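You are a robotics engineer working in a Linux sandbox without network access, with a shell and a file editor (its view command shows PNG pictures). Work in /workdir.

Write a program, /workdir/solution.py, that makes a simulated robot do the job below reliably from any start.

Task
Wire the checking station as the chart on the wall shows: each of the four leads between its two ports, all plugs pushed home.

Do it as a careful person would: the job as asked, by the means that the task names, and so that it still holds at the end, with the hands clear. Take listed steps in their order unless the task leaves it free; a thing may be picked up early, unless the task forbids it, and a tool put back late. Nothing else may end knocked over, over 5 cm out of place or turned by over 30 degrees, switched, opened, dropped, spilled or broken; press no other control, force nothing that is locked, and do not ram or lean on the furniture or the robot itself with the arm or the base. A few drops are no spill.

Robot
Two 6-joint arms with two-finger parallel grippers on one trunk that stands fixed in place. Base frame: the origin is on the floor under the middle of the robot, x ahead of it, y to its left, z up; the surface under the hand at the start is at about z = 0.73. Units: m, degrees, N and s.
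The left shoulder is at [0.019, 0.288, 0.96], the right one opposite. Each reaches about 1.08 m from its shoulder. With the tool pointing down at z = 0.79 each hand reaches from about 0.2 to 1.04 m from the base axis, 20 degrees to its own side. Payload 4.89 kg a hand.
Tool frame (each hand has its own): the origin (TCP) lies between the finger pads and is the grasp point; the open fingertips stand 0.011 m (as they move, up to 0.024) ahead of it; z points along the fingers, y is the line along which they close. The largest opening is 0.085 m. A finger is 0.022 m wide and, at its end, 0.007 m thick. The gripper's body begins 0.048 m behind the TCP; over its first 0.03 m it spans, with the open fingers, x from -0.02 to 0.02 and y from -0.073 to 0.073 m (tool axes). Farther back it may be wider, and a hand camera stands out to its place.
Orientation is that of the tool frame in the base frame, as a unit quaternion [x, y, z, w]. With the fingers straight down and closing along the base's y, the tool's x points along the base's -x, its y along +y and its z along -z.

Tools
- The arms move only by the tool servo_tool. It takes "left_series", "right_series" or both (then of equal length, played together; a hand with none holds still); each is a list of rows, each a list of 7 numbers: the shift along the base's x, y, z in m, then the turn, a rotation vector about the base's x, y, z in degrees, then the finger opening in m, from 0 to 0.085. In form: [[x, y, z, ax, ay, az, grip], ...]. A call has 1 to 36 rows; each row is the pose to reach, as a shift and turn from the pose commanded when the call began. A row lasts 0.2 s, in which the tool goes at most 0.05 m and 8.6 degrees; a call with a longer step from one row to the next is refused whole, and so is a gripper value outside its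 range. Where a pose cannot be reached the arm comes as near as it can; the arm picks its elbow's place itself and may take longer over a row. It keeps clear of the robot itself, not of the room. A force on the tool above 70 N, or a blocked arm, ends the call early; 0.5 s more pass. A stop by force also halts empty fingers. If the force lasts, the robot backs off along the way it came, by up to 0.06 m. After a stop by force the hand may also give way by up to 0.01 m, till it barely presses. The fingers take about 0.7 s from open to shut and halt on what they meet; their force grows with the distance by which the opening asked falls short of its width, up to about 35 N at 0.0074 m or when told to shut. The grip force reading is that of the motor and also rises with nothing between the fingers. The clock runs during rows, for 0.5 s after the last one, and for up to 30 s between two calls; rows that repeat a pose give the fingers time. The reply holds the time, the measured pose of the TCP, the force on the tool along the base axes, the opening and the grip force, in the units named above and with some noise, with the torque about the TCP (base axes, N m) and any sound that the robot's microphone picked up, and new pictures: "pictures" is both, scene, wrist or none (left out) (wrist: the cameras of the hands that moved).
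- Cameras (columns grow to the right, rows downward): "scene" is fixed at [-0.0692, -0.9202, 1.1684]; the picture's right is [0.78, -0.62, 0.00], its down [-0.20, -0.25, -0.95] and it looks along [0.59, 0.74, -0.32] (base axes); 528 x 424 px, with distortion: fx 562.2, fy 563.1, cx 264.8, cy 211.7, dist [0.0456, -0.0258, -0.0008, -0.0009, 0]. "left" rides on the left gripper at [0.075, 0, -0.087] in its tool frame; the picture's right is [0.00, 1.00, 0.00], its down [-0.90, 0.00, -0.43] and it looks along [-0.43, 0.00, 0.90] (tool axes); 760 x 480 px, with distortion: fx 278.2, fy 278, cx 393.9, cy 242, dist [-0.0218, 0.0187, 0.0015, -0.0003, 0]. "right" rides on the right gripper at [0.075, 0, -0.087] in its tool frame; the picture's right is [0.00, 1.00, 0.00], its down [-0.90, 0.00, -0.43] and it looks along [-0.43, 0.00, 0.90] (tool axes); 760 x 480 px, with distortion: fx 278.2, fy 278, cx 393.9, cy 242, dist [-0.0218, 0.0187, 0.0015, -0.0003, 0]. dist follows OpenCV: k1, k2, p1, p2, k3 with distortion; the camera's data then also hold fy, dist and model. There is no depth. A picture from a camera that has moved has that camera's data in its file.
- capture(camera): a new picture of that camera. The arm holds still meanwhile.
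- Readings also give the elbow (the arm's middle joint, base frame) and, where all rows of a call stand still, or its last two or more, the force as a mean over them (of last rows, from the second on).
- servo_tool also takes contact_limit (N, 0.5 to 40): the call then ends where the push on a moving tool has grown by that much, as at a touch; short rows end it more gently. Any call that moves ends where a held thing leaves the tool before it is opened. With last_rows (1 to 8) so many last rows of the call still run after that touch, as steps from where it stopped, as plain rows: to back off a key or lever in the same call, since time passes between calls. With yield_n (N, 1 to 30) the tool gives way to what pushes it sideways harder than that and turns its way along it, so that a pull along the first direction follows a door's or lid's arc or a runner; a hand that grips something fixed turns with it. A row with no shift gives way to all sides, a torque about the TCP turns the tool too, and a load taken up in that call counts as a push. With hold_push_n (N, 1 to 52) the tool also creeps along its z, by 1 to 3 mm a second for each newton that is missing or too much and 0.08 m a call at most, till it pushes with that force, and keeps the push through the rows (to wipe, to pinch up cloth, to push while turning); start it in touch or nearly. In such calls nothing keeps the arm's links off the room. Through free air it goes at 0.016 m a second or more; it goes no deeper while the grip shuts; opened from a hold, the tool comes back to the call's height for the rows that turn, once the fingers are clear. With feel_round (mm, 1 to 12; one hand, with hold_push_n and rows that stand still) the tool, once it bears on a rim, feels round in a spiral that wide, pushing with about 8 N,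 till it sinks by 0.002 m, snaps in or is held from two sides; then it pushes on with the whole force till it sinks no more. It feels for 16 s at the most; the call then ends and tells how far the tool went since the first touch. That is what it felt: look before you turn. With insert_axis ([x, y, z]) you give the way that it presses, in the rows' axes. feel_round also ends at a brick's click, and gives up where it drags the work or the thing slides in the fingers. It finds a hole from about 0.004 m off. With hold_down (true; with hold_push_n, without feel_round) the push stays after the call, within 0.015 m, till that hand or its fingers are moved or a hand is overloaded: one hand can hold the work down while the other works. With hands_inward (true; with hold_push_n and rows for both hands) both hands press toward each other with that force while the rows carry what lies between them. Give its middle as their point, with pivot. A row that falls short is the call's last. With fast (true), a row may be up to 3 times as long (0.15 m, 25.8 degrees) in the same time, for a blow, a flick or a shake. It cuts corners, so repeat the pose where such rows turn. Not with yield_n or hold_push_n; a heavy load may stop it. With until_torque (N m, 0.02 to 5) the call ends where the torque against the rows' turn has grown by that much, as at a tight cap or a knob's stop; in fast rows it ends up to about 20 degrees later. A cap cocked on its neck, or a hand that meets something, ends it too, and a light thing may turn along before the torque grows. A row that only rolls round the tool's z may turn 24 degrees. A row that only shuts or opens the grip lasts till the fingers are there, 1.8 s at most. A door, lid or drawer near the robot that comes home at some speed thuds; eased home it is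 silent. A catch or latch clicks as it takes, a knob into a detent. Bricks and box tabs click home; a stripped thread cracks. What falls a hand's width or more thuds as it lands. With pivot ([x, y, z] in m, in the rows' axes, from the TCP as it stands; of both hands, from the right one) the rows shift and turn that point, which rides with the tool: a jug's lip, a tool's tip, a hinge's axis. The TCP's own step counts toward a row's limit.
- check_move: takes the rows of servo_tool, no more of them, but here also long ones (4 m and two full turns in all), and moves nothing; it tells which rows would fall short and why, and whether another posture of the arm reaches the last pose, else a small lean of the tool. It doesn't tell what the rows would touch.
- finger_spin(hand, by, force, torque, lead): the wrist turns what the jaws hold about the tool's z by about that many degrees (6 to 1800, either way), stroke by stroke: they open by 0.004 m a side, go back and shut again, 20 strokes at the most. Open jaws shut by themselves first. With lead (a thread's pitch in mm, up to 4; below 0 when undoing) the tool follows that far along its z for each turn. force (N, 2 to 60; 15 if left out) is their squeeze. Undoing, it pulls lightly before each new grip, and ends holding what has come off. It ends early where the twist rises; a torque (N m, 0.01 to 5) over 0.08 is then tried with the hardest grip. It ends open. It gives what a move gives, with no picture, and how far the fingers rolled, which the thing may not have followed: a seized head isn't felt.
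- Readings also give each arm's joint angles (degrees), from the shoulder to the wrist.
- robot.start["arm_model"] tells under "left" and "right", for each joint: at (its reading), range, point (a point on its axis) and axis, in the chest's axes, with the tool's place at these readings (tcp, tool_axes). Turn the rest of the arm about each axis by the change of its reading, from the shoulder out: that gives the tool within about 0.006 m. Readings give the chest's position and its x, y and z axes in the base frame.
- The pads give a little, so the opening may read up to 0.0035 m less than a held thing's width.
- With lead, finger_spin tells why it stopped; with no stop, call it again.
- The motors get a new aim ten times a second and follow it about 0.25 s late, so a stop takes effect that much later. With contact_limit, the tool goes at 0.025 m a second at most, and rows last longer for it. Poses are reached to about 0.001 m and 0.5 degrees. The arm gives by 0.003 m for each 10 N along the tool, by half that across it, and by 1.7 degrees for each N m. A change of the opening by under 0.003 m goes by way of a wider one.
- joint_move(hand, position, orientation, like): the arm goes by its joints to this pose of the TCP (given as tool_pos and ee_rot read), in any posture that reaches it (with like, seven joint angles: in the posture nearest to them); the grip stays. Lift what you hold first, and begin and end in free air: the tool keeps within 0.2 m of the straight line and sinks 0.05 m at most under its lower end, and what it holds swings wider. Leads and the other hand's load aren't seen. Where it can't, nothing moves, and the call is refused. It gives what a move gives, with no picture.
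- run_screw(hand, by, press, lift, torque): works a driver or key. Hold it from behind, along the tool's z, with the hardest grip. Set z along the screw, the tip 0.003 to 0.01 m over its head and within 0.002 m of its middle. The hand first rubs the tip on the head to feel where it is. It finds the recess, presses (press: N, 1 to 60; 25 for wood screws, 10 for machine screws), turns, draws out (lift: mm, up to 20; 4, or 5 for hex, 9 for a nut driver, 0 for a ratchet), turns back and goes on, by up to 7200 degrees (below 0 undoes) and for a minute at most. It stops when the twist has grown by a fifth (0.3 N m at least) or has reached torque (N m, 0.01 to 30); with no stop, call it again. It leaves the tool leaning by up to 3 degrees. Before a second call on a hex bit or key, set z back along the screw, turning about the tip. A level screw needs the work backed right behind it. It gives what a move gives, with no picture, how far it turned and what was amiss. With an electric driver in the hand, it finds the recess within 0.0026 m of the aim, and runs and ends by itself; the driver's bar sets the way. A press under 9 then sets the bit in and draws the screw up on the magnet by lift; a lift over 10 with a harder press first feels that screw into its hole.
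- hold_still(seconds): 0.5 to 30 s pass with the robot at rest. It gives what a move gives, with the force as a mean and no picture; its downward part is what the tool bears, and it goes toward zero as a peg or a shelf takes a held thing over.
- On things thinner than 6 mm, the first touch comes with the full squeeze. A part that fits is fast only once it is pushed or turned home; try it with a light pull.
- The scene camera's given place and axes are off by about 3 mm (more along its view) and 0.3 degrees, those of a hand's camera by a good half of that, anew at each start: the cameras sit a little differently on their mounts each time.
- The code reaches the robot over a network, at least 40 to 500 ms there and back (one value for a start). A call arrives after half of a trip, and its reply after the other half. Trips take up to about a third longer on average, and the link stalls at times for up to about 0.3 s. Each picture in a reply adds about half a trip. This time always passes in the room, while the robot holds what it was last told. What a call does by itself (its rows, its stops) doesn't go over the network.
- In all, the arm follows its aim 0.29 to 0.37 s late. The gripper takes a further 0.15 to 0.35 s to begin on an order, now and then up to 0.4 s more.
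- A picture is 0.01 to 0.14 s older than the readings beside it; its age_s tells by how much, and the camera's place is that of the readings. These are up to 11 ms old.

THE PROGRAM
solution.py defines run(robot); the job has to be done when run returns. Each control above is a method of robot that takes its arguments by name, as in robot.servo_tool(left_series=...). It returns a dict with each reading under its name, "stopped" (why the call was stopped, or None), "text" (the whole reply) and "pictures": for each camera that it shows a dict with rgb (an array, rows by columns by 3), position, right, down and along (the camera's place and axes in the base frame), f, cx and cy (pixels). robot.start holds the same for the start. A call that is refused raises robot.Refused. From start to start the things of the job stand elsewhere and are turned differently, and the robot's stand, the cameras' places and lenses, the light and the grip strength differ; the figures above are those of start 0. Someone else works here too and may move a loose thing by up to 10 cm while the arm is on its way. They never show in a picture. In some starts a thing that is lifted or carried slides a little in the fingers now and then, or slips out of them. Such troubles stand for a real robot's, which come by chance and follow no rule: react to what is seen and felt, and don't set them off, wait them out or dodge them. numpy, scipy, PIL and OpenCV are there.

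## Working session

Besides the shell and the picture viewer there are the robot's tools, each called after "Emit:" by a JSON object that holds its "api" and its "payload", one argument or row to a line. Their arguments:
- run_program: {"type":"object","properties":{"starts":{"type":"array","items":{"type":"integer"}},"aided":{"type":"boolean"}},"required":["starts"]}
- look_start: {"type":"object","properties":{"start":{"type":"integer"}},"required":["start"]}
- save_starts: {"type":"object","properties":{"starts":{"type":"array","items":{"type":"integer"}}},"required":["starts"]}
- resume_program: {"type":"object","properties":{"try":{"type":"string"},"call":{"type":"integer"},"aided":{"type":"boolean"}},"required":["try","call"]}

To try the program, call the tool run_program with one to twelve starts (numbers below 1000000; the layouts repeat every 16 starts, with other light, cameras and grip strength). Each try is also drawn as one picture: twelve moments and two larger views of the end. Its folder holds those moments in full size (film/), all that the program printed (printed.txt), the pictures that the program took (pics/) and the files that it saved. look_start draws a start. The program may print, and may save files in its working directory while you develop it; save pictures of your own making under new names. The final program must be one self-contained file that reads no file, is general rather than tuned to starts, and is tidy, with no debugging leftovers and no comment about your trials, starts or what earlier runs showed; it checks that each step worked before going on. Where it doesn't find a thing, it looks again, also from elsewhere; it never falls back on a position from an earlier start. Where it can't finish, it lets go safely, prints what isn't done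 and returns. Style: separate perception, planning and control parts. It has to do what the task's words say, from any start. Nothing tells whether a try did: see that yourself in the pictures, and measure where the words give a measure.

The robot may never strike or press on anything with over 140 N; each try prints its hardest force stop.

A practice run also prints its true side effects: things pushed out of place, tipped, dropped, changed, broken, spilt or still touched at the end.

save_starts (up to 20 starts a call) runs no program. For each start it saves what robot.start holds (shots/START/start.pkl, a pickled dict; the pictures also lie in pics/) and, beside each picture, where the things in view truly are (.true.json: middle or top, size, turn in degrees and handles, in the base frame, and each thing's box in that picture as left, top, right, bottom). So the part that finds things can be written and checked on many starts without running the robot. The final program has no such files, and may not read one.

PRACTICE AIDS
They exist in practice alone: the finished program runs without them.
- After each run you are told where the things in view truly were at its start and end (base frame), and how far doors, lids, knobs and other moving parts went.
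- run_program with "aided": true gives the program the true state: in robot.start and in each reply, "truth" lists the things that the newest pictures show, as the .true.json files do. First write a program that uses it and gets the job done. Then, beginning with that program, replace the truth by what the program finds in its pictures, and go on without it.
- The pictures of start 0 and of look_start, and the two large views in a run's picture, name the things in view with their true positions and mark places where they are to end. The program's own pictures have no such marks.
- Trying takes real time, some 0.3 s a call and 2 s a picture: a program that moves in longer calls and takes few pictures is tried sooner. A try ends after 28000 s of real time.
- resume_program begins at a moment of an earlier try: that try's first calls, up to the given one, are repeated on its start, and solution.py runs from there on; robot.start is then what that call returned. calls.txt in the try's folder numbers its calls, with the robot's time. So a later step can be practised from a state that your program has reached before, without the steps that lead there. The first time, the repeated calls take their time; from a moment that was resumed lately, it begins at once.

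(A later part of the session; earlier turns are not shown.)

```bash
cd /workdir && cat src/c_planning.py
```

```text
# ======================================================================================================
# Planning
# ======================================================================================================

LEAN = 25.0            # a hand that holds a plug leans back by this much, to clear the tall devices
FINGER_REACH = 0.024   # how far the nearly shut fingers reach past the TCP
FINGER_HALF = 0.011    # half a finger's width
GRIP_AHEAD = 0.0115    # how far ahead of the TCP the middle of a gripped plug's body lies
TRAVEL_HEIGHT = 0.088  # a TCP this high carries fingers and plug over the seated plugs and their cables
HIGH = 0.295           # a TCP this high is over everything on the bench
NARROW = 0.02          # the fingers' opening on the way and round a cable
PINCH_HEIGHT = FINGER_REACH + 0.0008     # the TCP's height with upright fingers just over the bench
GRIP_HEIGHT = FINGER_REACH * np.cos(np.radians(LEAN)) + FINGER_HALF * np.sin(np.radians(LEAN)) + 0.0015


def at_height(pose, height):
    return np.array([pose[0], pose[1], height, *pose[3:]])


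def grasp_pose(plug_pose):
    x, y, _ = plug_pose[:3] - heading(plug_pose[3]) * GRIP_AHEAD
    return np.array([x, y, GRIP_HEIGHT, wrapped(plug_pose[3]), LEAN, 0.0])


def plugging_pose(port, lead, gap, grip_height=GRIP_HEIGHT):
    """The hand's pose that puts this far before the port the body of a plug that it gripped at this height."""
    return np.array([*(port + [-HALF_BODY - gap - GRIP_AHEAD, 0.0, grip_height - KIND[lead].height / 2]), 0, LEAN, 0])


def viewing_pose(target, distance, bearing, elevation, roll=0.0):
    """The hand's pose that points its camera at the target."""
    sight = attitude([0, 0, 0, bearing, -elevation, 0])
    axes = sight @ attitude([0, 0, 0, 0, 0, roll]) @ attitude([0, 0, 0, 0, 90 - CAMERA_PITCH, 0])
    return pose_from(target - sight[:, 0] * distance - axes @ TOOL_DOWN @ CAMERA_PLACE, axes)


def lookout_pose(along, out=-0.085):
    """A pose from which the camera sees the bench from its edge to the devices."""
    return np.array([out, along, HIGH, 0.0, -7.0, 0.0])


def checking_pose(along):
    """A pose from which the camera looks straight down on the seated plugs, the fingers away from the devices."""
    pose = np.array([-BODY_END, along, 0.225, 140.0, -15.0, 0.0])
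    return shifted(pose, -tool_axes(pose) @ CAMERA_PLACE)


def between(waypoints, shift=0.02, turn=7.0):
    """Poses along straight legs through the waypoints, the first one left out."""
    poses = []
    for start, end in zip(waypoints, waypoints[1:]):
        leg = end - start
        count = int(np.ceil(max(np.linalg.norm(leg[:3]) / shift, np.abs(leg[3:]).sum() / turn, 1)))
        poses += [start + leg * k / count for k in range(1, count + 1)]
    return np.array(poses)


@lru_cache
def hand_shape(opening):
    """Points on the outside of the hand and its camera in the tool frame."""
    half = opening / 2
    z, half_x, half_y = np.array([
        (-0.09, 0.02, 0.064), (-0.065, 0.02, 0.066), (-0.048, 0.02, half + 0.045), (-0.024, 0.018, half + 0.033),
        (-0.01, 0.012, half + 0.016), (0.01, FINGER_HALF, half + 0.014), (FINGER_REACH, FINGER_HALF, half + 0.007),
    ]).T
    rim = [(x, y) for x in (-1, 1) for y in np.linspace(-1, 1, 9)] + [(0, -1), (0, 1)]
    points = [(x * np.interp(level, z, half_x), y * np.interp(level, z, half_y), level)
              for level in np.linspace(z[0], z[-1], 16) for x, y in rim]
    points += [(0.04 * np.cos(angle), 0.04 * np.sin(angle), level)
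               for level in np.linspace(-0.2, -0.088, 7) for angle in np.linspace(0, 2 * np.pi, 16, endpoint=False)]
    for x0, x1 in ((-0.06, -0.04), (0.062, 0.096)):     # the block on one side, the camera on the other
        points += [(x, y, level) for x in (x0, x1) for y in (-0.018, 0, 0.018) for level in (-0.115, -0.097, -0.079)]
    return np.array(points)


def distance_to(boxes, points):
    points = points[..., None, :]
    outside = np.maximum(np.maximum(boxes[:, 0::2] - points, points - boxes[:, 1::2]), 0.0)
    return np.sqrt((outside ** 2).sum(axis=-1).min(axis=-1))


def distance_to_rod(start, end, points):
    rod = end - start
    part = np.clip(((points - start) * rod).sum(axis=-1) / (rod * rod).sum(axis=-1), 0.0, 1.0)
    return np.linalg.norm(points - start - part[..., None] * rod, axis=-1)


class Arm:
    """One arm's kinematics in a frame, from the robot's own model of it."""

    def __init__(self, hand, reading, frame):
        model, self.frame = reading["arm_model"][hand], frame
        chest = np.array(reading["chest axes"], float) @ frame.axes
        origin = frame.local(reading["chest position"])
        joints = [k for k, axis in enumerate(model["axis"]) if any(axis)]
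        self.axes = np.array(model["axis"], float)[joints] @ chest
        self.axes /= np.linalg.norm(self.axes, axis=1, keepdims=True)
        self.points = np.array(model["point"], float)[joints] @ chest + origin
        self.rest = np.radians(np.array(model["at"], float)[joints])
        self.limits = np.radians(np.array(model["range"], float)[joints])
        self.tcp = np.array(model["tcp"], float) @ chest + origin
        self.tool = (np.array(model["tool_axes"], float) @ chest).T
        self.parked = np.array([*frame.local(PARKED[hand]), 0.0, 0.0, 0.0])
        self.parked_joints = self.chain(self.solve(self.parked[None])[0])[2][0]

    def chain(self, angles):
        """For rows of joint angles: the TCP, the tool's axes, and each joint's point and axis."""
        turn, shift = np.tile(np.eye(3), (len(angles), 1, 1)), np.zeros((len(angles), 3))
        points, axes = [], []
        for k in range(len(self.axes)):
            axes.append(turn @ self.axes[k])
            points.append(turn @ self.points[k] + shift)
            joint = Rotation.from_rotvec(axes[-1] * (angles[:, k:k + 1] - self.rest[k])).as_matrix()
            turn = joint @ turn
            shift = np.einsum("nij,nj->ni", joint, shift - points[-1]) + points[-1]
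        return turn @ self.tcp + shift, turn @ self.tool, np.stack(points, axis=1), np.stack(axes, axis=1)

    def solve(self, poses):
        """Joint angles for the poses in the arm's present kind of posture, and which poses they reach."""
        goal = tool_axes(poses)
        angles = np.tile(self.rest, (len(poses), 1))
        angles[:, -1] += np.radians(poses[:, 3]) * np.sign(self.axes[-1, 2])
        for _ in range(25):
            tcp, tool, points, axes = self.chain(angles)
            error = np.hstack([poses[:, :3] - tcp,
                               0.3 * Rotation.from_matrix(goal @ tool.transpose(0, 2, 1)).as_rotvec()])
            miss = np.linalg.norm(error, axis=1)
            if miss.max() < 3e-4:
                break
            jacobian = np.concatenate([np.cross(axes, tcp[:, None] - points), 0.3 * axes], axis=2)
            normal = jacobian @ jacobian.transpose(0, 2, 1) + 2e-4 * np.eye(6)
            step = np.linalg.solve(normal, jacobian @ error[..., None])[..., 0]
            angles += step / np.maximum(np.abs(step).max(axis=1, keepdims=True) / 0.35, 1.0)
        spare = np.radians([3, 3, 2, 3, 3, 4])
        within = (angles > self.limits[:, 0] + spare) & (angles < self.limits[:, 1] - spare)
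        bent = (angles[:, 2] > np.radians(18)) & (np.abs(np.sin(angles[:, 4])) > 0.25)
        return angles, (miss < 1e-3) & within.all(axis=1) & bent

    def is_free(self, angles, other):
        """Whether the links keep off the bench, the devices, the wall, the robot itself and its parked other arm."""
        tcp, tool, joints, _ = self.chain(angles)
        shoulder, elbow, first, second = (joints[:, k, None] for k in (1, 2, 3, 4))
        hand = tcp[:, None] + np.array([[0, 0, -0.03], [0, 0, -0.09], CAMERA_PLACE]) @ tool.transpose(0, 2, 1)
        third = tcp[:, None] - 0.242 * tool[:, None, :, 2]
        forearm = first + (elbow - first) * np.array([0.15, 0.3, 0.5, 0.75, 1.0])[:, None]
        balls = np.hstack([hand, first, second, third, (first + second) / 2, (second + third) / 2, forearm])
        radii = np.array([0.04, 0.05, 0.025, 0.062, 0.062, 0.062, 0.045, 0.045, 0.05, 0.05, 0.05, 0.05, 0.06])
        room = np.minimum(distance_to(np.vstack([DEVICES, WALL]), balls), balls[..., 2] - 0.05) - radii
        column = self.points[0], self.points[0] - [0.0, 0.0, 0.3]
        own = np.minimum(distance_to_rod(shoulder, elbow, balls), distance_to_rod(*column, balls)) - radii
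        trunk = distance_to(TRUNK, self.frame.base(balls)) - radii
        idle = np.min([distance_to_rod(*other.parked_joints[k:k + 2], balls) for k in range(5)], axis=0) - radii
        return ((room[:, 3:].min(axis=1) > 0.006) & (own[:, :8].min(axis=1) > 0.083)
                & (trunk[:, :8].min(axis=1) > 0.0) & (idle.min(axis=1) > 0.09))


Pick = namedtuple("Pick", "hand plug port opening cost")
Tow = namedtuple("Tow", "hand lead pinch goal cost")


class Planner:
    """Knows what stands on the bench, and chooses what to do next and by which way."""

    def __init__(self, arms, ports):
        self.arms, self.ports = arms, ports
        self.seated = set()     # ports that hold their plugs
        self.missed = []        # poses of plugs at which a grip failed
        self.towed = []         # poses to which cables were drawn
        self.fussy = True       # whether the fingers must have bare bench to come down on

    def fixtures(self):
        """Boxes round the devices and the seated plugs."""
        plugs = []
        for port in self.seated:
            y, z = self.ports[port][1:]
            half = KIND[LEAD_OF[port]].width / 2
            plugs.append([-HALF_BODY - SLEEVE_END, 0.0, y - half, y + half, z - 0.0065, z + 0.0065])
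        return np.vstack([DEVICES, *plugs])

    def hand_clearance(self, poses, opening):
        """For each pose, the hand's distance from the fixtures and the wall (0 where it is in the bench)."""
        points = poses[:, None, :3] + hand_shape(round(opening, 3)) @ tool_axes(poses).transpose(0, 2, 1)
        clearance = distance_to(np.vstack([self.fixtures(), WALL]), points).min(axis=1)
        return np.where(points[..., 2].min(axis=1) < -0.002, 0.0, clearance)

    def reaches(self, hand, poses):
        """Which poses the arm reaches with its links clear of everything."""
        angles, reached = self.arms[hand].solve(poses)
        return reached & self.arms[hand].is_free(angles, self.arms[other_hand(hand)])

    def passable(self, hand, waypoints, opening, margin=0.004):
        poses = between(waypoints)
        return self.hand_clearance(poses, opening).min() >= margin and self.reaches(hand, poses).all()

    def route(self, hand, start, goal, opening, heights=(0.0, 0.13, 0.2, HIGH)):
        """Waypoints from the start to the goal that touch nothing, the lowest and most direct; else None."""
        ends = sorted((goal + [0, 0, 0, turn, 0, 0] for turn in (-360, 0, 360)), key=lambda end: abs(end[3] - start[3]))
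        ends = [end for end in ends if abs(end[3]) < 270 and self.reaches(hand, end[None])[0]]
        margin = np.clip(0.9 * self.hand_clearance(np.array([start, goal]), opening).min(), 0.001, 0.012)
        for end in ends:
            for height in heights:
                up, over = at_height(start, max(start[2], height)), at_height(end, max(end[2], height))
                middle = (up + over) / 2
                for vias in ([], *([np.array([x, *middle[1:]])] for x in (-0.11, -0.06, -0.16)),
                             *([np.array([x, *up[1:]]), np.array([x, *over[1:]])] for x in (-0.11, -0.16)),
                             [np.array([*middle[:4], 0.0, 0.0])]):
                    waypoints = [start, up, *vias, over, end]
                    waypoints = [start] + [b for a, b in zip(waypoints, waypoints[1:]) if np.abs(b - a).max() > 1e-9]
                    if len(waypoints) == 1 or self.passable(hand, waypoints, opening, margin):
                        return waypoints[1:] or [end]
        return None

    def hands_for(self, along):
        """Both hands, first the one on whose side this place along the row lies."""
        return sorted(HANDS, key=lambda hand: abs(self.arms[hand].points[0, 1] - along))

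    def is_bare(self, bench, layer, place, yaw, along, across):
        """Whether a layer of the map shows nothing in two strips on both sides of a place on the bench."""
        a, b = np.meshgrid(np.arange(along[0], along[1], 0.0015), np.arange(across[0], across[1], 0.0015))
        worst = 0.0
        for side in (-1, 1):
            spots = place[:2] + a[..., None] * heading(yaw)[:2] + side * b[..., None] * heading(yaw + 90)[:2]
            worst = max(worst, np.sort(bench.read(layer, spots).ravel())[-12:].mean())
        return worst < 0.58 or not self.fussy

    def opening_for(self, plug):
        """The widest opening at which the fingers come down beside the plug on nothing; else None."""
        outline = np.zeros(plug.map.seen.shape, np.uint8)
        for points in plug_outline(plug.lead)[1:]:
            plug.map.fill(outline, plug.pose[:3] + points @ attitude(plug.pose).T)
        own = cv2.dilate(outline, cv2.getStructuringElement(cv2.MORPH_ELLIPSE, (2 * int(0.004 / plug.map.cell) + 1,) * 2))
        others = np.max([layer for lead, layer in plug.map.likeness.items() if lead != plug.lead], axis=0)
        layer = np.where(own > 0, others * (outline > 0), plug.map.occupied)
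        grasp, half = grasp_pose(plug.pose), KIND[plug.lead].width / 2
        for play in (0.006, 0.004):
            opening = 2 * (half + play)
            descent = np.array([grasp, at_height(grasp, 0.05), at_height(grasp, TRAVEL_HEIGHT)])
            if self.hand_clearance(descent, opening).min() > 0.004 and self.is_bare(
                    plug.map, layer, plug.pose, plug.pose[3], (-0.018, 0.01), (0.0, half + play + 0.009)):
                return opening
        return None

    def carrier(self, plug_pose, lead, port, opening):
        """The hand that can take a plug from this pose to the port; else None."""
        grasp = grasp_pose(plug_pose)
        above, gap = at_height(grasp, TRAVEL_HEIGHT), KIND[lead].pin + 0.012
        front, home = plugging_pose(self.ports[port], lead, gap), plugging_pose(self.ports[port], lead, 0.0)
        for hand in self.hands_for((plug_pose[1] + self.ports[port][1]) / 2):
            for turn in (0.0, -360.0 * np.sign(grasp[3])):
                there = np.array([grasp, above]) + [0, 0, 0, turn, 0, 0]
                if (self.reaches(hand, np.vstack([there, front, home])).all()
                        and self.route(hand, there[1], at_height(front, TRAVEL_HEIGHT), opening, (0.0, 0.13))):
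                    return hand
        return None

    def assign(self, plugs):
        """Each loose plug with its port: of a lead's two plugs, the left one goes to the left port."""
        pairs = []
        for lead, ports in CHART.items():
            free = [port for port in ports if port not in self.seated]
            found = sorted((plug for plug in plugs if plug.lead == lead), key=lambda plug: -plug.pose[1])
            if len(found) == 1 and len(free) == 2:
                free = free[:1] if found[0].pose[1] > found[0].cable[-1][1] else free[1:]
            pairs += zip(found, free)
        return pairs

    def pick(self, plug, port, pairs):
        """How to plug this plug in, with a cost that puts first what other cables would soon cover."""
        misses = sum(np.linalg.norm(old[:2] - plug.pose[:2]) < 0.012 for old in self.missed)
        on_bench = plug.quality > 0 and plug.pose[0] > BENCH[0]
        opening = on_bench and (misses < 2 or not self.fussy) and self.opening_for(plug)
        hand = opening and self.carrier(plug.pose, plug.lead, port, opening)
        if not hand:
            return None
        cost = -plug.pose[0] + max(0.0, -0.05 - plug.pose[1], plug.pose[1] - 0.65) + 0.3 * misses
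        for other, _ in pairs:
            if other.lead == plug.lead and other is not plug:
                cost += 3 * max(0.0, np.linalg.norm(other.pose[:2] - self.ports[port][:2]) - 0.33)
        if any(LEAD_OF[seated] == plug.lead for seated in self.seated):
            cost -= 0.1
        return Pick(hand, plug, port, opening, cost)

    def pinches(self, plug, anchor):
        """Places on the plug's cable where the fingers can pinch it: (length of cable up to there, pose)."""
        cable, bench = plug.cable, plug.map
        found = []
        for k in range(4, len(cable) - 4, 2):
            length = k * 0.004
            chord, before, after = cable[k + 3] - cable[k - 3], cable[k] - cable[k - 3], cable[k + 3] - cable[k]
            if (anchor is not None and CABLE_LENGTH - length < 0.14) or abs(wrapped(yaw_of(after) - yaw_of(before))) > 35:
                continue
            yaw = yaw_of(chord)
            others = np.max([layer for lead, layer in bench.likeness.items() if lead != plug.lead], axis=0)
            if (self.is_bare(bench, bench.occupied, cable[k], yaw, (-0.014, 0.014), (0.008, 0.02))
                    and self.is_bare(bench, others, cable[k], yaw, (-0.014, 0.014), (0.0, 0.008))):
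                found += [(length, np.array([*cable[k], PINCH_HEIGHT, wrapped(yaw + turn), 0.0, 0.0]))
                          for turn in (0, 180)]
        if not found:
            return []
        clear = self.hand_clearance(np.array([pose for _, pose in found]), NARROW) > 0.004
        return [pinch for pinch, free in zip(found, clear) if free]

    @staticmethod
    def trailed(plug_pose, length, goal):
        """Where a plug comes to lie when its cable, pinched this far from it, is drawn to the goal."""
        sleeve = plug_pose[:2] - heading(plug_pose[3])[:2] * SLEEVE_END
        line = sleeve - goal[:2]
        drawn = np.linalg.norm(line) - 0.95 * length
        if drawn <= 0:
            return plug_pose, 0.0
        askew = np.radians(wrapped(plug_pose[3] - yaw_of(line)))
        yaw = yaw_of(line) + np.degrees(2 * np.arctan(np.tan(askew / 2) * np.exp(-drawn / 0.035)))
        x, y = sleeve - line / np.linalg.norm(line) * drawn + heading(yaw)[:2] * SLEEVE_END
        return np.array([x, y, plug_pose[2], wrapped(yaw), 0.0, 0.0]), drawn

    def awkwardness(self, plug, poses):
        """For each pose that the plug might come to, how far it would be from lying handy (0 is best)."""
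        others = np.max([layer for lead, layer in plug.map.likeness.items() if lead != plug.lead], axis=0)
        room = ndimage.distance_transform_edt(others < 0.6) * plug.map.cell
        grasps = np.array([grasp_pose(pose) for pose in poses])
        reached = np.any([self.reaches(hand, grasps) for hand in HANDS], axis=0)
        tips = poses[:, :3] + heading(poses[:, 3]) * 0.03
        return (1.0 - ramp(self.hand_clearance(grasps, 0.025), 0.0, 0.03)
                + 0.5 - 0.5 * ramp(distance_to(DEVICES, tips), 0.0, 0.05)
                + 0.7 - 0.7 * ramp(plug.map.read(room, poses), 0.015, 0.045)
                + 2.0 * ramp(-poses[:, 0], -BENCH[0] - 0.06, -BENCH[0] - 0.02) + 1.0 * ~reached)

    def tow(self, plug, pairs):
        """How to draw an awkward plug by its cable to where it can be gripped; else None."""
        anchor = next((self.ports[port][:2] - [0.04, 0] for port in self.seated if LEAD_OF[port] == plug.lead), None)
        partner = next((other for other, _ in pairs if other.lead == plug.lead and other is not plug), None)
        pinches = self.pinches(plug, anchor)
        lengths = sorted({length for length, _ in pinches})
        lengths = [lengths[k] for k in np.unique(np.linspace(0, len(lengths) - 1, 8).astype(int))] if lengths else []
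        options = []
        for length in lengths:
            place = next(pose for at, pose in pinches if at == length)
            for way in np.arange(0.0, 360.0, 22.5):
                for distance in (0.04, 0.07, 0.1, 0.14, 0.18, 0.23, 0.28):
                    goal = place[:3] + heading(way) * distance
                    pose, drawn = self.trailed(plug.pose, length, goal)
                    slack = np.inf if anchor is None else CABLE_LENGTH - length - np.linalg.norm(goal[:2] - anchor)
                    on_bench = BENCH[0] + 0.02 < goal[0] < -0.06 and BENCH[2] + 0.08 < goal[1] < BENCH[3] - 0.08
                    if on_bench and drawn > 0.025 and slack > 0.025:
                        spring = 0.0 if anchor is None else 4.0 * max(0.0, slack - 0.05)
                        options.append((length, goal, pose, 1.5 * (length + distance) + spring))
        if not options:
            return None
        costs = self.awkwardness(plug, np.array([pose for _, _, pose, _ in options]))
        costs += [effort for _, _, _, effort in options]
        costs += [sum(0.5 for old in self.towed if np.linalg.norm(old[:2] - goal[:2]) < 0.03) for _, goal, _, _ in options]
        if partner:
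            poses = [self.trailed(partner.pose, CABLE_LENGTH - length, goal)[0] for length, goal, _, _ in options]
            costs += 0.6 * self.awkwardness(partner, np.array(poses))
        for k in np.argsort(costs)[:60]:
            length, goal, pose, _ = options[k]
            for hand in self.hands_for(goal[1]):
                for pinch in sorted((p for at, p in pinches if at == length), key=lambda p: abs(p[3])):
                    tangent = plug.cable[round(length / 0.004) - 3] - plug.cable[round(length / 0.004) + 3]
                    turn = wrapped(yaw_of(pose[:2] - goal[:2]) - yaw_of(tangent)) * (1 - ramp(length, 0.05, 0.11))
                    end = np.array([*goal, pinch[3] + turn, 0.0, 0.0])
                    waypoints = [at_height(pinch, TRAVEL_HEIGHT), pinch, shifted(pinch, [0, 0, 0.015]),
                                 shifted(end, [0, 0, 0.015]), end, at_height(end, TRAVEL_HEIGHT)]
                    if self.passable(hand, waypoints, NARROW):
                        return Tow(hand, plug.lead, pinch, end, costs[k])
        return None

    def next_step(self, plugs):
        """A Pick or a Tow, or None. Plugs too near the devices are drawn out before others cover them."""
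        pairs = self.assign(plugs)
        picks = [self.pick(plug, port, pairs) for plug, port in pairs]
        awkward = sorted((plug for (plug, _), pick in zip(pairs, picks) if not pick), key=lambda plug: -plug.pose[0])
        cornered = [plug for plug in awkward if self.hand_clearance(grasp_pose(plug.pose)[None], 0.021)[0] <= 0.004]
        picks = [pick for pick in picks if pick]
        for plug in cornered if picks else awkward:
            tow = self.tow(plug, pairs)
            if tow:
                return tow
        return min(picks, key=lambda pick: pick.cost, default=None)
```

```bash
cd /workdir && cat src/d_control.py; cat dev/hook.py
```

```text
# ======================================================================================================
# Control
# ======================================================================================================

class Setback(Exception):
    """A step did not work out; the hands have to let go and look again."""


class Hands:
    """Moves the hands through poses given in a frame, and keeps the robot's last reply."""

    def __init__(self, robot):
        self.robot = robot
        self.reading = robot.start
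        self.frame = Frame()
        self.mounts = {hand: np.zeros(6) for hand in HANDS}
        self.grip = {hand: NARROW for hand in HANDS}
        self.yaw = {hand: 0.0 for hand in HANDS}
        self.snapped = False

    def pose(self, hand):
        """The measured pose; its yaw runs on past a half turn as the wrist does."""
        axes = self.frame.axes.T @ Rotation.from_quat(self.reading[hand + "_ee_rot"]).as_matrix()
        pose = pose_from(self.frame.local(self.reading[hand + "_tool_pos"]), axes @ TOOL_DOWN)
        pose[3] = self.yaw[hand] = self.yaw[hand] + wrapped(pose[3] - self.yaw[hand])
        return pose

    def width(self, hand):
        return self.reading[hand + "_width"]

    def force(self, hand):
        return np.array(self.reading.get(hand + "_mean force", self.reading[hand + "_wrist_force"])) @ self.frame.axes

    def servo(self, hand, rows, **options):
        rows = [[*map(float, row), float(self.grip[hand])] for row in rows]
        self.reading = self.robot.servo_tool(**{hand + "_series": rows}, **options)
        self.snapped |= "snap" in str(self.reading.get("heard", ""))
        return self.reading["stopped"]

    def follow(self, hand, poses, **options):
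        start = self.pose(hand)
        turns = Rotation.from_matrix(attitude(poses) @ attitude(start).T).as_rotvec(degrees=True)
        rows = list(np.hstack([(poses[:, :3] - start[:3]) @ self.frame.axes.T, turns @ self.frame.axes.T]))
        return self.servo(hand, rows + rows[-1:], **options)

    def move(self, hand, waypoints, stride=0.04, **options):
        """Go through the waypoints. Returns why the robot stopped early, or None."""
        poses = np.vstack([self.pose(hand), between([self.pose(hand), *waypoints], stride)])
        for first in range(1, len(poses), 20):
            stopped = self.follow(hand, poses[first:first + 20], **options)
            if stopped:
                return stopped.split(";")[0]
            errors = np.abs(poses[:first + 20] - self.pose(hand)) @ [1, 1, 1, 0.002, 0.002, 0.002]
            if errors[-1] > 0.016 and "out of reach" in self.reading["text"]:
                back = poses[errors.argmin()::-1][:12]
                self.follow(hand, between([self.pose(hand), *back], stride)[:30])
                return "the arm fell short"
        return None

    def must_move(self, hand, waypoints, stride=0.04, **options):
        stopped = self.move(hand, waypoints, stride, **options)
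        if stopped:
            raise Setback(stopped)

    def settle(self, hand, pose):
        """Take out what is left of the error after a move."""
        for _ in range(3):
            error = self.pose(hand) - pose
            if np.linalg.norm(error[:3]) < 0.0005 and np.abs(error[3:]).max() < 0.6:
                break
            self.must_move(hand, [pose])

    def nudge(self, hand, shift, still=3):
        """Shift the commanded pose, which under load is not the measured one, and wait there."""
        return self.servo(hand, [[*(self.frame.axes @ shift), 0, 0, 0]] * (1 + still))

    def fingers(self, hand, opening):
        self.grip[hand] = opening
        self.nudge(hand, np.zeros(3), still=2)

    def look(self, hand):
        return View(self.robot.capture(camera=hand)["pictures"][hand], self.frame, self.mounts[hand])

    def feel_in(self, hand, radius, push):
        """Feel round on the plate for the hole, then push along the port's axis."""
        return self.servo(hand, [[0] * 6] * 4, hold_push_n=push, feel_round=radius,
                          insert_axis=[float(v) for v in self.frame.axes[:, 0]])


class Job:
    """The wiring job, step by step."""

    BENCH_HEIGHT = 0.73
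    LOOKOUTS = {"left": 0.59, "right": 0.10}
    TUG = 6.0           # N; a pull on a lead stays under the force that draws a plug out
    MOST_STEPS = 32

    def __init__(self, robot):
        self.hands = Hands(robot)
        self.planner = None
        self.hand = "right"     # the hand that moved last
        self.in_port = False    # whether the plug in its fingers sticks in a port
        self.firm = set()       # ports whose plugs did not give when pushed once more
        self.idle = 0           # surveys that showed nothing that could be done

    # ---- getting about -------------------------------------------------------------------------------

    def adopt(self, frame, ports):
        self.hands.frame = frame
        arms = {hand: Arm(hand, self.hands.robot.start, frame) for hand in HANDS}
        self.planner = Planner(arms, ports)

    def go(self, hand, goal, opening=None, stride=0.04, heights=(0.0, 0.13, 0.2, HIGH), **options):
        """Travel to a pose by a way that touches nothing; the fingers take the opening on the way."""
        start = self.hands.pose(hand)
        if opening is not None:
            self.hands.grip[hand] = opening
        waypoints = self.planner.route(hand, start, goal, max(self.hands.grip[hand], NARROW), heights)
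        if waypoints is None:
            raise Setback("no free way for the %s hand" % hand)
        self.hands.must_move(hand, waypoints, stride, **options)
        return waypoints[-1]

    def park(self, hand):
        goal = self.planner.arms[hand].parked
        if np.linalg.norm(self.hands.pose(hand)[:3] - goal[:3]) > 0.02:
            self.go(hand, goal, NARROW)

    def engage(self, hand):
        """Make this hand the working one; the other gets out of its way."""
        self.hand = other_hand(hand)
        self.park(self.hand)
        self.hand = hand
        return hand

    # ---- finding the station -------------------------------------------------------------------------

    def find_station(self):
        """Find the count button from high over the bench; it tells roughly where the station stands."""
        hands = self.hands
        height = self.BENCH_HEIGHT + 0.33
        hands.must_move("left", [at_height(hands.pose("left"), height), np.array([*PARKED["left"], 0, 0, 0])])
        for x, y, lean in ((0.47, -0.35, 25.0), (0.47, -0.15, 35.0), (0.42, -0.5, 10.0), (0.42, 0.05, 25.0)):
            hands.must_move("right", [at_height(hands.pose("right"), height), np.array([x, y, height, 0, lean, 0])])
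            cap = find_button(hands.look("right"), self.BENCH_HEIGHT + BUTTON_CAP[2])
            if cap is not None:
                ports = {port: np.array([0.0, y, PORT_HEIGHT]) for port, y in PORT_ALONG.items()}
                self.adopt(Frame(cap - BUTTON_CAP), ports)
                return
        raise Setback("the station was not found")

    def sight_ports(self, hand, pose):
        """The ports' holes as seen from this pose; none if the hand cannot get there."""
        if self.planner.hand_clearance(pose[None], NARROW)[0] < 0.014 or not self.planner.reaches(hand, pose[None])[0]:
            return []
        try:
            self.go(hand, pose, NARROW)
        except Setback:
            return []
        view = self.hands.look(hand)
        pixels = {port: find_hole(view, place, LEAD_OF[port], 0.012) for port, place in self.planner.ports.items()}
        return [Sighting(hand, view.picture, port, pixel) for port, pixel in pixels.items() if pixel is not None]

    def measure_ports(self):
        """Look at the ports from several sides, which gives both their places and the cameras' mount errors."""
        sightings = []
        angles = [(0, 48, 0), (-30, 32, 20), (0, 24, 0), (30, 32, -20)]
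        for round_, distance in enumerate((0.205, 0.2, 0.225)):
            for hand, along in (("right", 0.13), ("left", 0.47)):
                self.engage(hand)
                target = np.array([0.0, along + (0.0, 0.04, -0.03)[round_], PORT_HEIGHT])
                for pose in (viewing_pose(target, distance, *angle) for angle in angles):
                    sightings += self.sight_ports(hand, pose)
            if not sightings:
                continue
            station, ports, mounts, misses = fit_ports(sightings, self.hands.frame)
            sightings = [sighting for sighting, miss in zip(sightings, misses) if miss < 1.5]
            views = [{id(s.picture) for s in sightings if s.hand == hand} for hand in HANDS]
            if min(map(len, views)) >= 3 and {s.port for s in sightings} == set(PORT_ALONG):
                self.hands.mounts = mounts
                self.adopt(station, ports)
                return
        raise Setback("not all ports were found")

    # ---- finding the plugs ---------------------------------------------------------------------------

    def loose_count(self, lead):
        return sum(port not in self.planner.seated for port in CHART[lead])

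    def bench_from(self, hand, pose):
        self.hand = hand
        self.go(hand, pose, NARROW)
        return BenchMap(self.hands.look(hand), self.planner.fixtures())

    def surest(self, plugs):
        """One sighting of each loose plug: that which fits best and was seen most from above."""
        def merit(plug):
            return plug.quality + 0.004 * len(plug.cable) - abs(plug.pose[1] - plug.map.view.position[1])

        chosen = []
        for plug in sorted(plugs, key=merit, reverse=True):
            same = [other for other in chosen if other.lead == plug.lead]
            if len(same) < self.loose_count(plug.lead) and all(
                    np.linalg.norm(other.pose[:2] - plug.pose[:2]) > 0.015 for other in same):
                chosen.append(plug)
        return chosen

    def stand_ins(self, plugs, benches):
        """For each lead with one plug unseen, where its cable leads from the other plug."""
        found = []
        for lead, ports in CHART.items():
            known = [plug.pose for plug in plugs if plug.lead == lead]
            known += [np.array([*(self.planner.ports[port] - [HALF_BODY, 0, 0]), 0, 0, 0])
                      for port in ports if port in self.planner.seated]
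            ends = [bench.far_end(lead, known[0]) for bench in benches] if len(known) == 1 else []
            if any(ends):
                found.append(max(filter(None, ends), key=lambda end: len(end.cable)))
        return found

    def survey(self):
        """Find the loose plugs from above, from more places if some are missing."""
        leads = [lead for lead in CHART if self.loose_count(lead)]
        order = self.hand, other_hand(self.hand)
        benches = [self.bench_from(hand, lookout_pose(self.LOOKOUTS[hand])) for hand in order]
        plugs = [plug for bench in benches for lead in leads for plug in bench.plugs(lead)]
        for along, out in ((0.345, -0.03), (0.78, 0.04), (-0.08, 0.04)):
            if len(self.surest(plugs)) == len(PORT_ALONG) - len(self.planner.seated):
                break
            hand = self.planner.hands_for(along)[0]
            self.engage(hand)
            benches.append(self.bench_from(hand, lookout_pose(along, out)))
            plugs += [plug for lead in leads for plug in benches[-1].plugs(lead)]
            self.park(hand)
        plugs = self.surest(plugs)
        return plugs + self.stand_ins(plugs, benches)

    # ---- handling a lead -----------------------------------------------------------------------------

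    def lower(self, hand, pose):
        """Bring the fingertips down to the pose, or to just over what they meet on the way."""
        hands = self.hands
        hands.must_move(hand, [shifted(pose, [0, 0, 0.016])], 0.02)
        touched = hands.move(hand, [pose], 0.003, contact_limit=4)
        for _ in range(3):
            if not touched and hands.force(hand)[2] < 2.0:
                break
            touched = hands.nudge(hand, np.array([0.0, 0.0, 0.0012]))
        if hands.pose(hand)[2] > pose[2] + 0.0045:
            raise Setback("the fingers came down on something")

    def withdraw(self, hand, opening=NARROW):
        """Let go and lift the hand clear."""
        self.hands.fingers(hand, opening)
        self.hands.must_move(hand, [at_height(self.hands.pose(hand), TRAVEL_HEIGHT)], 0.02)

    def tow(self, tow):
        """Pinch a cable and draw it along the bench."""
        hand, hands = tow.hand, self.hands
        self.planner.towed.append(tow.goal)
        above = self.go(hand, at_height(tow.pinch, TRAVEL_HEIGHT), NARROW)
        wound = np.array([0, 0, 0, above[3] - tow.pinch[3], 0, 0])
        self.lower(hand, tow.pinch + wound)
        hands.fingers(hand, 0.0)
        if not 0.0015 < hands.width(hand) < 0.0055:
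            raise Setback("the fingers did not close on the %s cable" % tow.lead)
        lift = [0, 0, 0.015]
        hands.must_move(hand, [shifted(tow.pinch + wound, lift), shifted(tow.goal + wound, lift),
                               shifted(tow.goal + wound, [0, 0, 0.007])], 0.005, contact_limit=self.TUG)
        self.withdraw(hand)

    def look_closely(self, hand, plug):
        """The plug as the hand's camera now sees it from close by."""
        x, y = plug.pose[:2]
        bounds = (x - 0.08, x + 0.08, y - 0.08, y + 0.08)
        bench = BenchMap(self.hands.look(hand), self.planner.fixtures(), bounds, 0.0005)
        pose, quality = bench.fit_plug(plug.lead, plug.pose)
        if quality < 0.35 or np.linalg.norm(pose[:2] - plug.pose[:2]) > 0.015 or abs(pose[3] - plug.pose[3]) > 25:
            raise Setback("the %s plug is not where it was seen" % plug.lead)
        return Plug(plug.lead, pose, quality, plug.cable, bench)

    def check_grip(self, hand, lead):
        if abs(self.hands.width(hand) - KIND[lead].width) > 0.002:
            raise Setback("the fingers do not hold the %s plug" % lead)

    def take(self, pick):
        """Grip a plug across its body and lift it. Returns the TCP's height as the fingers closed."""
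        hand, hands = pick.hand, self.hands
        self.planner.missed.append(pick.plug.pose)
        above = self.go(hand, at_height(grasp_pose(pick.plug.pose), TRAVEL_HEIGHT - 0.012), pick.opening)
        grasp = grasp_pose(self.look_closely(hand, pick.plug).pose)
        grasp[3] = above[3] + wrapped(grasp[3] - above[3])
        self.lower(hand, grasp)
        hands.fingers(hand, 0.0)
        self.check_grip(hand, pick.plug.lead)
        height = hands.pose(hand)[2]
        hands.must_move(hand, [at_height(grasp, TRAVEL_HEIGHT)], 0.012, contact_limit=self.TUG)
        self.planner.missed.pop()
        return height

    def push(self, hand, distance):
        """Push the held plug along the ports' axis until it bears hard. Returns how far it went."""
        start = self.hands.pose(hand)
        self.hands.move(hand, [shifted(start, [distance + 0.011, 0.0, 0.0])], 0.002, contact_limit=17)
        return self.hands.pose(hand)[0] - start[0]

    def press_home(self, hand, port, gap):
        """Grip squarely a plug that sticks in its port, and push it. Returns how far it went."""
        hands, lead = self.hands, LEAD_OF[port]
        pose = plugging_pose(self.planner.ports[port], lead, gap)
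        hands.must_move(hand, [pose], 0.004, contact_limit=self.TUG)
        hands.settle(hand, pose)
        hands.fingers(hand, 0.0)
        if hands.width(hand) < 0.008:
            self.planner.seated.discard(port)
            raise Setback("no plug sticks in %s" % port)
        return self.push(hand, gap)

    def insert(self, hand, port, grip_height):
        """Carry the held plug to its port, push it home and let go."""
        hands, lead = self.hands, LEAD_OF[port]
        gap, opening = KIND[lead].pin + 0.01, KIND[lead].width + 0.012
        front = plugging_pose(self.planner.ports[port], lead, gap, grip_height)
        self.go(hand, at_height(front, TRAVEL_HEIGHT), stride=0.015, heights=(0.0, 0.13), contact_limit=self.TUG)
        hands.must_move(hand, [front], 0.005, contact_limit=self.TUG)
        hands.settle(hand, front)
        self.check_grip(hand, lead)
        hands.snapped = False
        self.push(hand, gap)
        square = hands.snapped and hands.pose(hand)[0] < -0.0215     # any nearer, the fingers touch the plate
        if not hands.snapped:
            self.check_grip(hand, lead)
            hands.feel_in(hand, 5, 16)
        if not hands.snapped:
            self.push(hand, 0.0)
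        if not hands.snapped:
            hands.move(hand, [front], 0.005)
            raise Setback("the %s plug did not go into %s" % (lead, port))
        self.planner.seated.add(port)
        self.in_port = True
        if not square:
            hands.fingers(hand, opening)
            self.press_home(hand, port, 0.001)
        self.withdraw(hand, opening)

    def recover(self, hand):
        """After a setback: put down what the hand carries, let go and get clear."""
        hands = self.hands
        pose = hands.pose(hand)
        if hands.grip[hand] == 0.0:
            if hands.width(hand) > 0.008 and pose[2] > 0.04 and not self.in_port:
                hands.move(hand, [np.array([min(pose[0], -0.11), *pose[1:]])], 0.005, contact_limit=self.TUG)
                hands.move(hand, [at_height(hands.pose(hand), GRIP_HEIGHT + 0.002)], 0.005, contact_limit=4)
            hands.fingers(hand, max(NARROW, hands.width(hand) + 0.01))
        pose = hands.pose(hand)
        if pose[2] < 0.14:
            up = at_height(pose, max(pose[2], TRAVEL_HEIGHT))
            hands.move(hand, [up, np.array([min(up[0], -0.07), *up[1:]])], 0.005, contact_limit=15)

    # ---- the whole job -------------------------------------------------------------------------------

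    def inspect(self):
        """Look down on the seated plugs. Returns the ports whose plugs are not plainly home, with their gaps."""
        gaps = {}
        for along in (0.05, 0.21, 0.43, 0.56):
            ports = [port for port in self.planner.seated - self.firm if abs(PORT_ALONG[port] - along) < 0.06]
            if ports:
                hand = self.engage(self.planner.hands_for(along)[0])
                self.go(hand, checking_pose(along), NARROW)
                view = self.hands.look(hand)
                gaps.update({port: plug_gap(view, LEAD_OF[port], self.planner.ports[port]) for port in ports})
        return {port: max(gap or 0.002, 0.0) for port, gap in gaps.items() if gap is None or abs(gap) > 0.0015}

    def try_plug(self, port, gap):
        """Push once more on a plug that is in doubt; it is firm if it does not give."""
        place, lead = self.planner.ports[port], LEAD_OF[port]
        hand, opening = self.engage(self.planner.hands_for(place[1])[0]), KIND[lead].width + 0.012
        self.go(hand, at_height(plugging_pose(place, lead, gap), TRAVEL_HEIGHT), opening)
        self.in_port = True
        if self.press_home(hand, port, gap) < 0.0012:
            self.firm.add(port)
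        self.withdraw(hand, opening)

    def advance(self):
        """Do the next step. Returns True when all plugs are in and checked."""
        self.in_port = False
        planner = self.planner
        if len(planner.seated) < len(PORT_ALONG):
            plugs = self.survey()
            planner.fussy = True
            step = planner.next_step(plugs)
            if step is None:
                planner.fussy = False
                step = planner.next_step(plugs)
            if step is not None:
                self.firm.clear()
                hand = self.engage(step.hand)
                if isinstance(step, Tow):
                    self.tow(step)
                else:
                    self.insert(hand, step.port, self.take(step))
                return False
            self.idle += 1
        doubtful = self.inspect()
        for port, gap in doubtful.items():
            self.try_plug(port, gap)
        return not doubtful and len(planner.seated) == len(PORT_ALONG)

    def wire(self):
        """Returns whether the station is wired and checked."""
        self.find_station()
        self.measure_ports()
        for _ in range(self.MOST_STEPS):
            try:
                if self.advance():
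                    return True
            except (Setback, self.hands.robot.Refused) as setback:
                print("Setback:", setback)
                self.recover(self.hand)
            if self.idle >= 3:
                break
        return False

    def finish(self):
        """Leave both hands empty and clear of the work."""
        if self.planner:
            for hand in (self.hand, other_hand(self.hand)):
                self.recover(hand)
                self.park(hand)


def run(robot):
    job, wired = Job(robot), False
    try:
        try:
            wired = job.wire()
        finally:
            job.finish()
    except (Setback, robot.Refused) as setback:
        print("Stopped:", setback)
    empty = [port for port in PORT_ALONG if not job.planner or port not in job.planner.seated]
    if wired:
        print("All four leads are plugged in and checked.")
    elif empty:
        print("Not done: no plug in " + ", ".join(empty))
    else:
        print("Not done: the plugs are in, but not all were seen or felt to be home.")


# ---- development instrumentation (not part of the final program) ----
import pickle as _pk, time as _time, traceback as _tb
_LOG=open('log.txt','w'); _REC=[]; _S={}
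def _p(*a): print(*a,file=_LOG,flush=True)
def _f(v,n=4): return np.round(np.asarray(v,float),n).tolist()
def _truth(H,hand,reply):
    T=[t for t in reply.get('truth',[]) if 'plug' in t['name']]
    if not T: return None
    pose=H.pose(hand); t=min(T,key=lambda t:np.linalg.norm(H.frame.local(t['centre'])-pose[:3])); d=H.frame.local(t['centre'])-pose[:3]
    if np.linalg.norm(d)<.09:
        u=heading(pose[3]); _p('      truth',t['name'][:5],'ahead %.1f side %.1f above %.1f yaw %.0f tilt %s'%(d@u*1e3,np.cross(u,d)[2]*1e3,d[2]*1e3,wrapped(t['yaw']+90-pose[3]),t['tilt']),t['foot_top_z'])
    return T
_servo=Hands.servo
def _servo2(s,hand,rows,**o):
    r=_servo(s,hand,rows,**o); _S['n']=_S.get('n',0)+1; p=s.pose(hand); R=s.reading
    extra=[l for l in R['text'].split('\n') if 'went since' in l or 'heard' in l or 'short' in l]
    _p('   #%d t%.0f %s %s %s F%s w%.4f %s %s %s'%(_S['n'],R['time'],hand[0],_f(p[:3]),_f(p[3:],1),_f(s.force(hand),1),s.width(hand),{k:v for k,v in o.items() if k!='insert_axis'} or '',(r or '')[:110],extra or ''))
    return r
Hands.servo=_servo2
def _look2(s,hand):
    _S['n']=_S.get('n',0)+1
    reply=s.robot.capture(camera=hand); v=View(reply['pictures'][hand],s.frame,s.mounts[hand]); import sys
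    who=sys._getframe(1).f_code.co_name; _p('   #%d look %d %s %s'%(_S['n'],len(_REC),hand,who)); T=_truth(s,hand,reply)
    d=dict(v.picture); d['rgb']=cv2.imencode('.png',v.rgb)[1]; J=_S['job']
    _REC.append(dict(pic=d,origin=s.frame.origin,yaw=float(yaw_of(s.frame.axes[:,0])),mount=s.mounts[hand],hand=hand,who=who,pose=s.pose(hand),truth=T,n=_S['n'],width=s.width(hand),
        seated=set(J.planner.seated) if J.planner else set(),ports=J.planner.ports if J.planner else None,step=_S.get('step')))
    return v
Hands.look=_look2
def _wrap(cls,name,show):
    f=getattr(cls,name)
    def g(s,*a,**k):
        t=_time.process_time()
        try: r=f(s,*a,**k)
        except Setback as e:
            if _S.get('e') is not e: _p('SETBACK in',name,e); _S.setdefault('steps',[]).append('!')
            _S['e']=e; raise
        m=show(s,a,r)
        if m: _p(name,'(%.1fs)'%(_time.process_time()-t),m)
        return r
    setattr(cls,name,g)
def _plug(p): return '%s(%.3f,%.3f,%.0f q%.2f n%d)'%(p.lead,*p.pose[[0,1,3]],p.quality,len(p.cable))
def _step(s,a,r):
    if isinstance(r,Pick): m='PICK %s %s -> %s open %.3f'%(r.hand,_plug(r.plug),r.port,r.opening); _S['step']=('pick',r.plug.lead,r.plug.pose,r.port)
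    elif r: m='TOW %s %s %s -> %s cost %.2f'%(r.hand,r.lead,_f(r.pinch[[0,1,3]],3),_f(r.goal[[0,1,3]],3),r.cost); _S['step']=('tow',r.lead,r.pinch,r.goal)
    else: m='NONE'
    _S.setdefault('steps',[]).append(m[0]); return m
_wrap(Planner,'next_step',_step)
_wrap(Job,'survey',lambda s,a,r:' '.join(map(_plug,r)))
_wrap(Job,'look_closely',lambda s,a,r:_plug(r))
_wrap(Job,'take',lambda s,a,r:str(r and _f(r)))
_wrap(Job,'inspect',lambda s,a,r:'doubt '+str({k:float(round(v*1e3,1)) for k,v in r.items()}))
_wrap(Job,'press_home',lambda s,a,r:_S['steps'].append('h') or 'went %.4f'%r)
_push=Job.push
def _push2(s,hand,d):
    if 'truth' in s.hands.robot.start and d>.005: s.hands.look(hand)
    return _push(s,hand,d)
Job.push=_push2
_feel=Hands.feel_in
def _feel2(s,*a): _S['steps'].append('f'); return _feel(s,*a)
Hands.feel_in=_feel2
_wrap(Job,'insert',lambda s,a,r:'done')
_wrap(Job,'tow',lambda s,a,r:'done')
_wrap(Job,'measure_ports',lambda s,a,r:str((_f(s.hands.frame.origin),_f(yaw_of(s.hands.frame.axes[:,0]),2),[_f(p[1]) for p in s.planner.ports.values()],{h:_f(m) for h,m in s.hands.mounts.items()})))
_init=Job.__init__
def _init2(s,robot): _init(s,robot); _S['job']=s
Job.__init__=_init2
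_run=run
import builtins as _b
def print(*a,**k):
    if a and a[0]=='Setback:': return
    _b.print(*a,**k)
def run(robot):
    try: _run(robot)
    except Exception: _p(_tb.format_exc()); print(_tb.format_exc()[-300:])
    finally:
        print(''.join(_S.get('steps',[]))); _pk.dump((robot.start['arm_model'],{k:robot.start[k] for k in ('chest position','chest axes')},_REC),open('rec.pkl','wb'))
```

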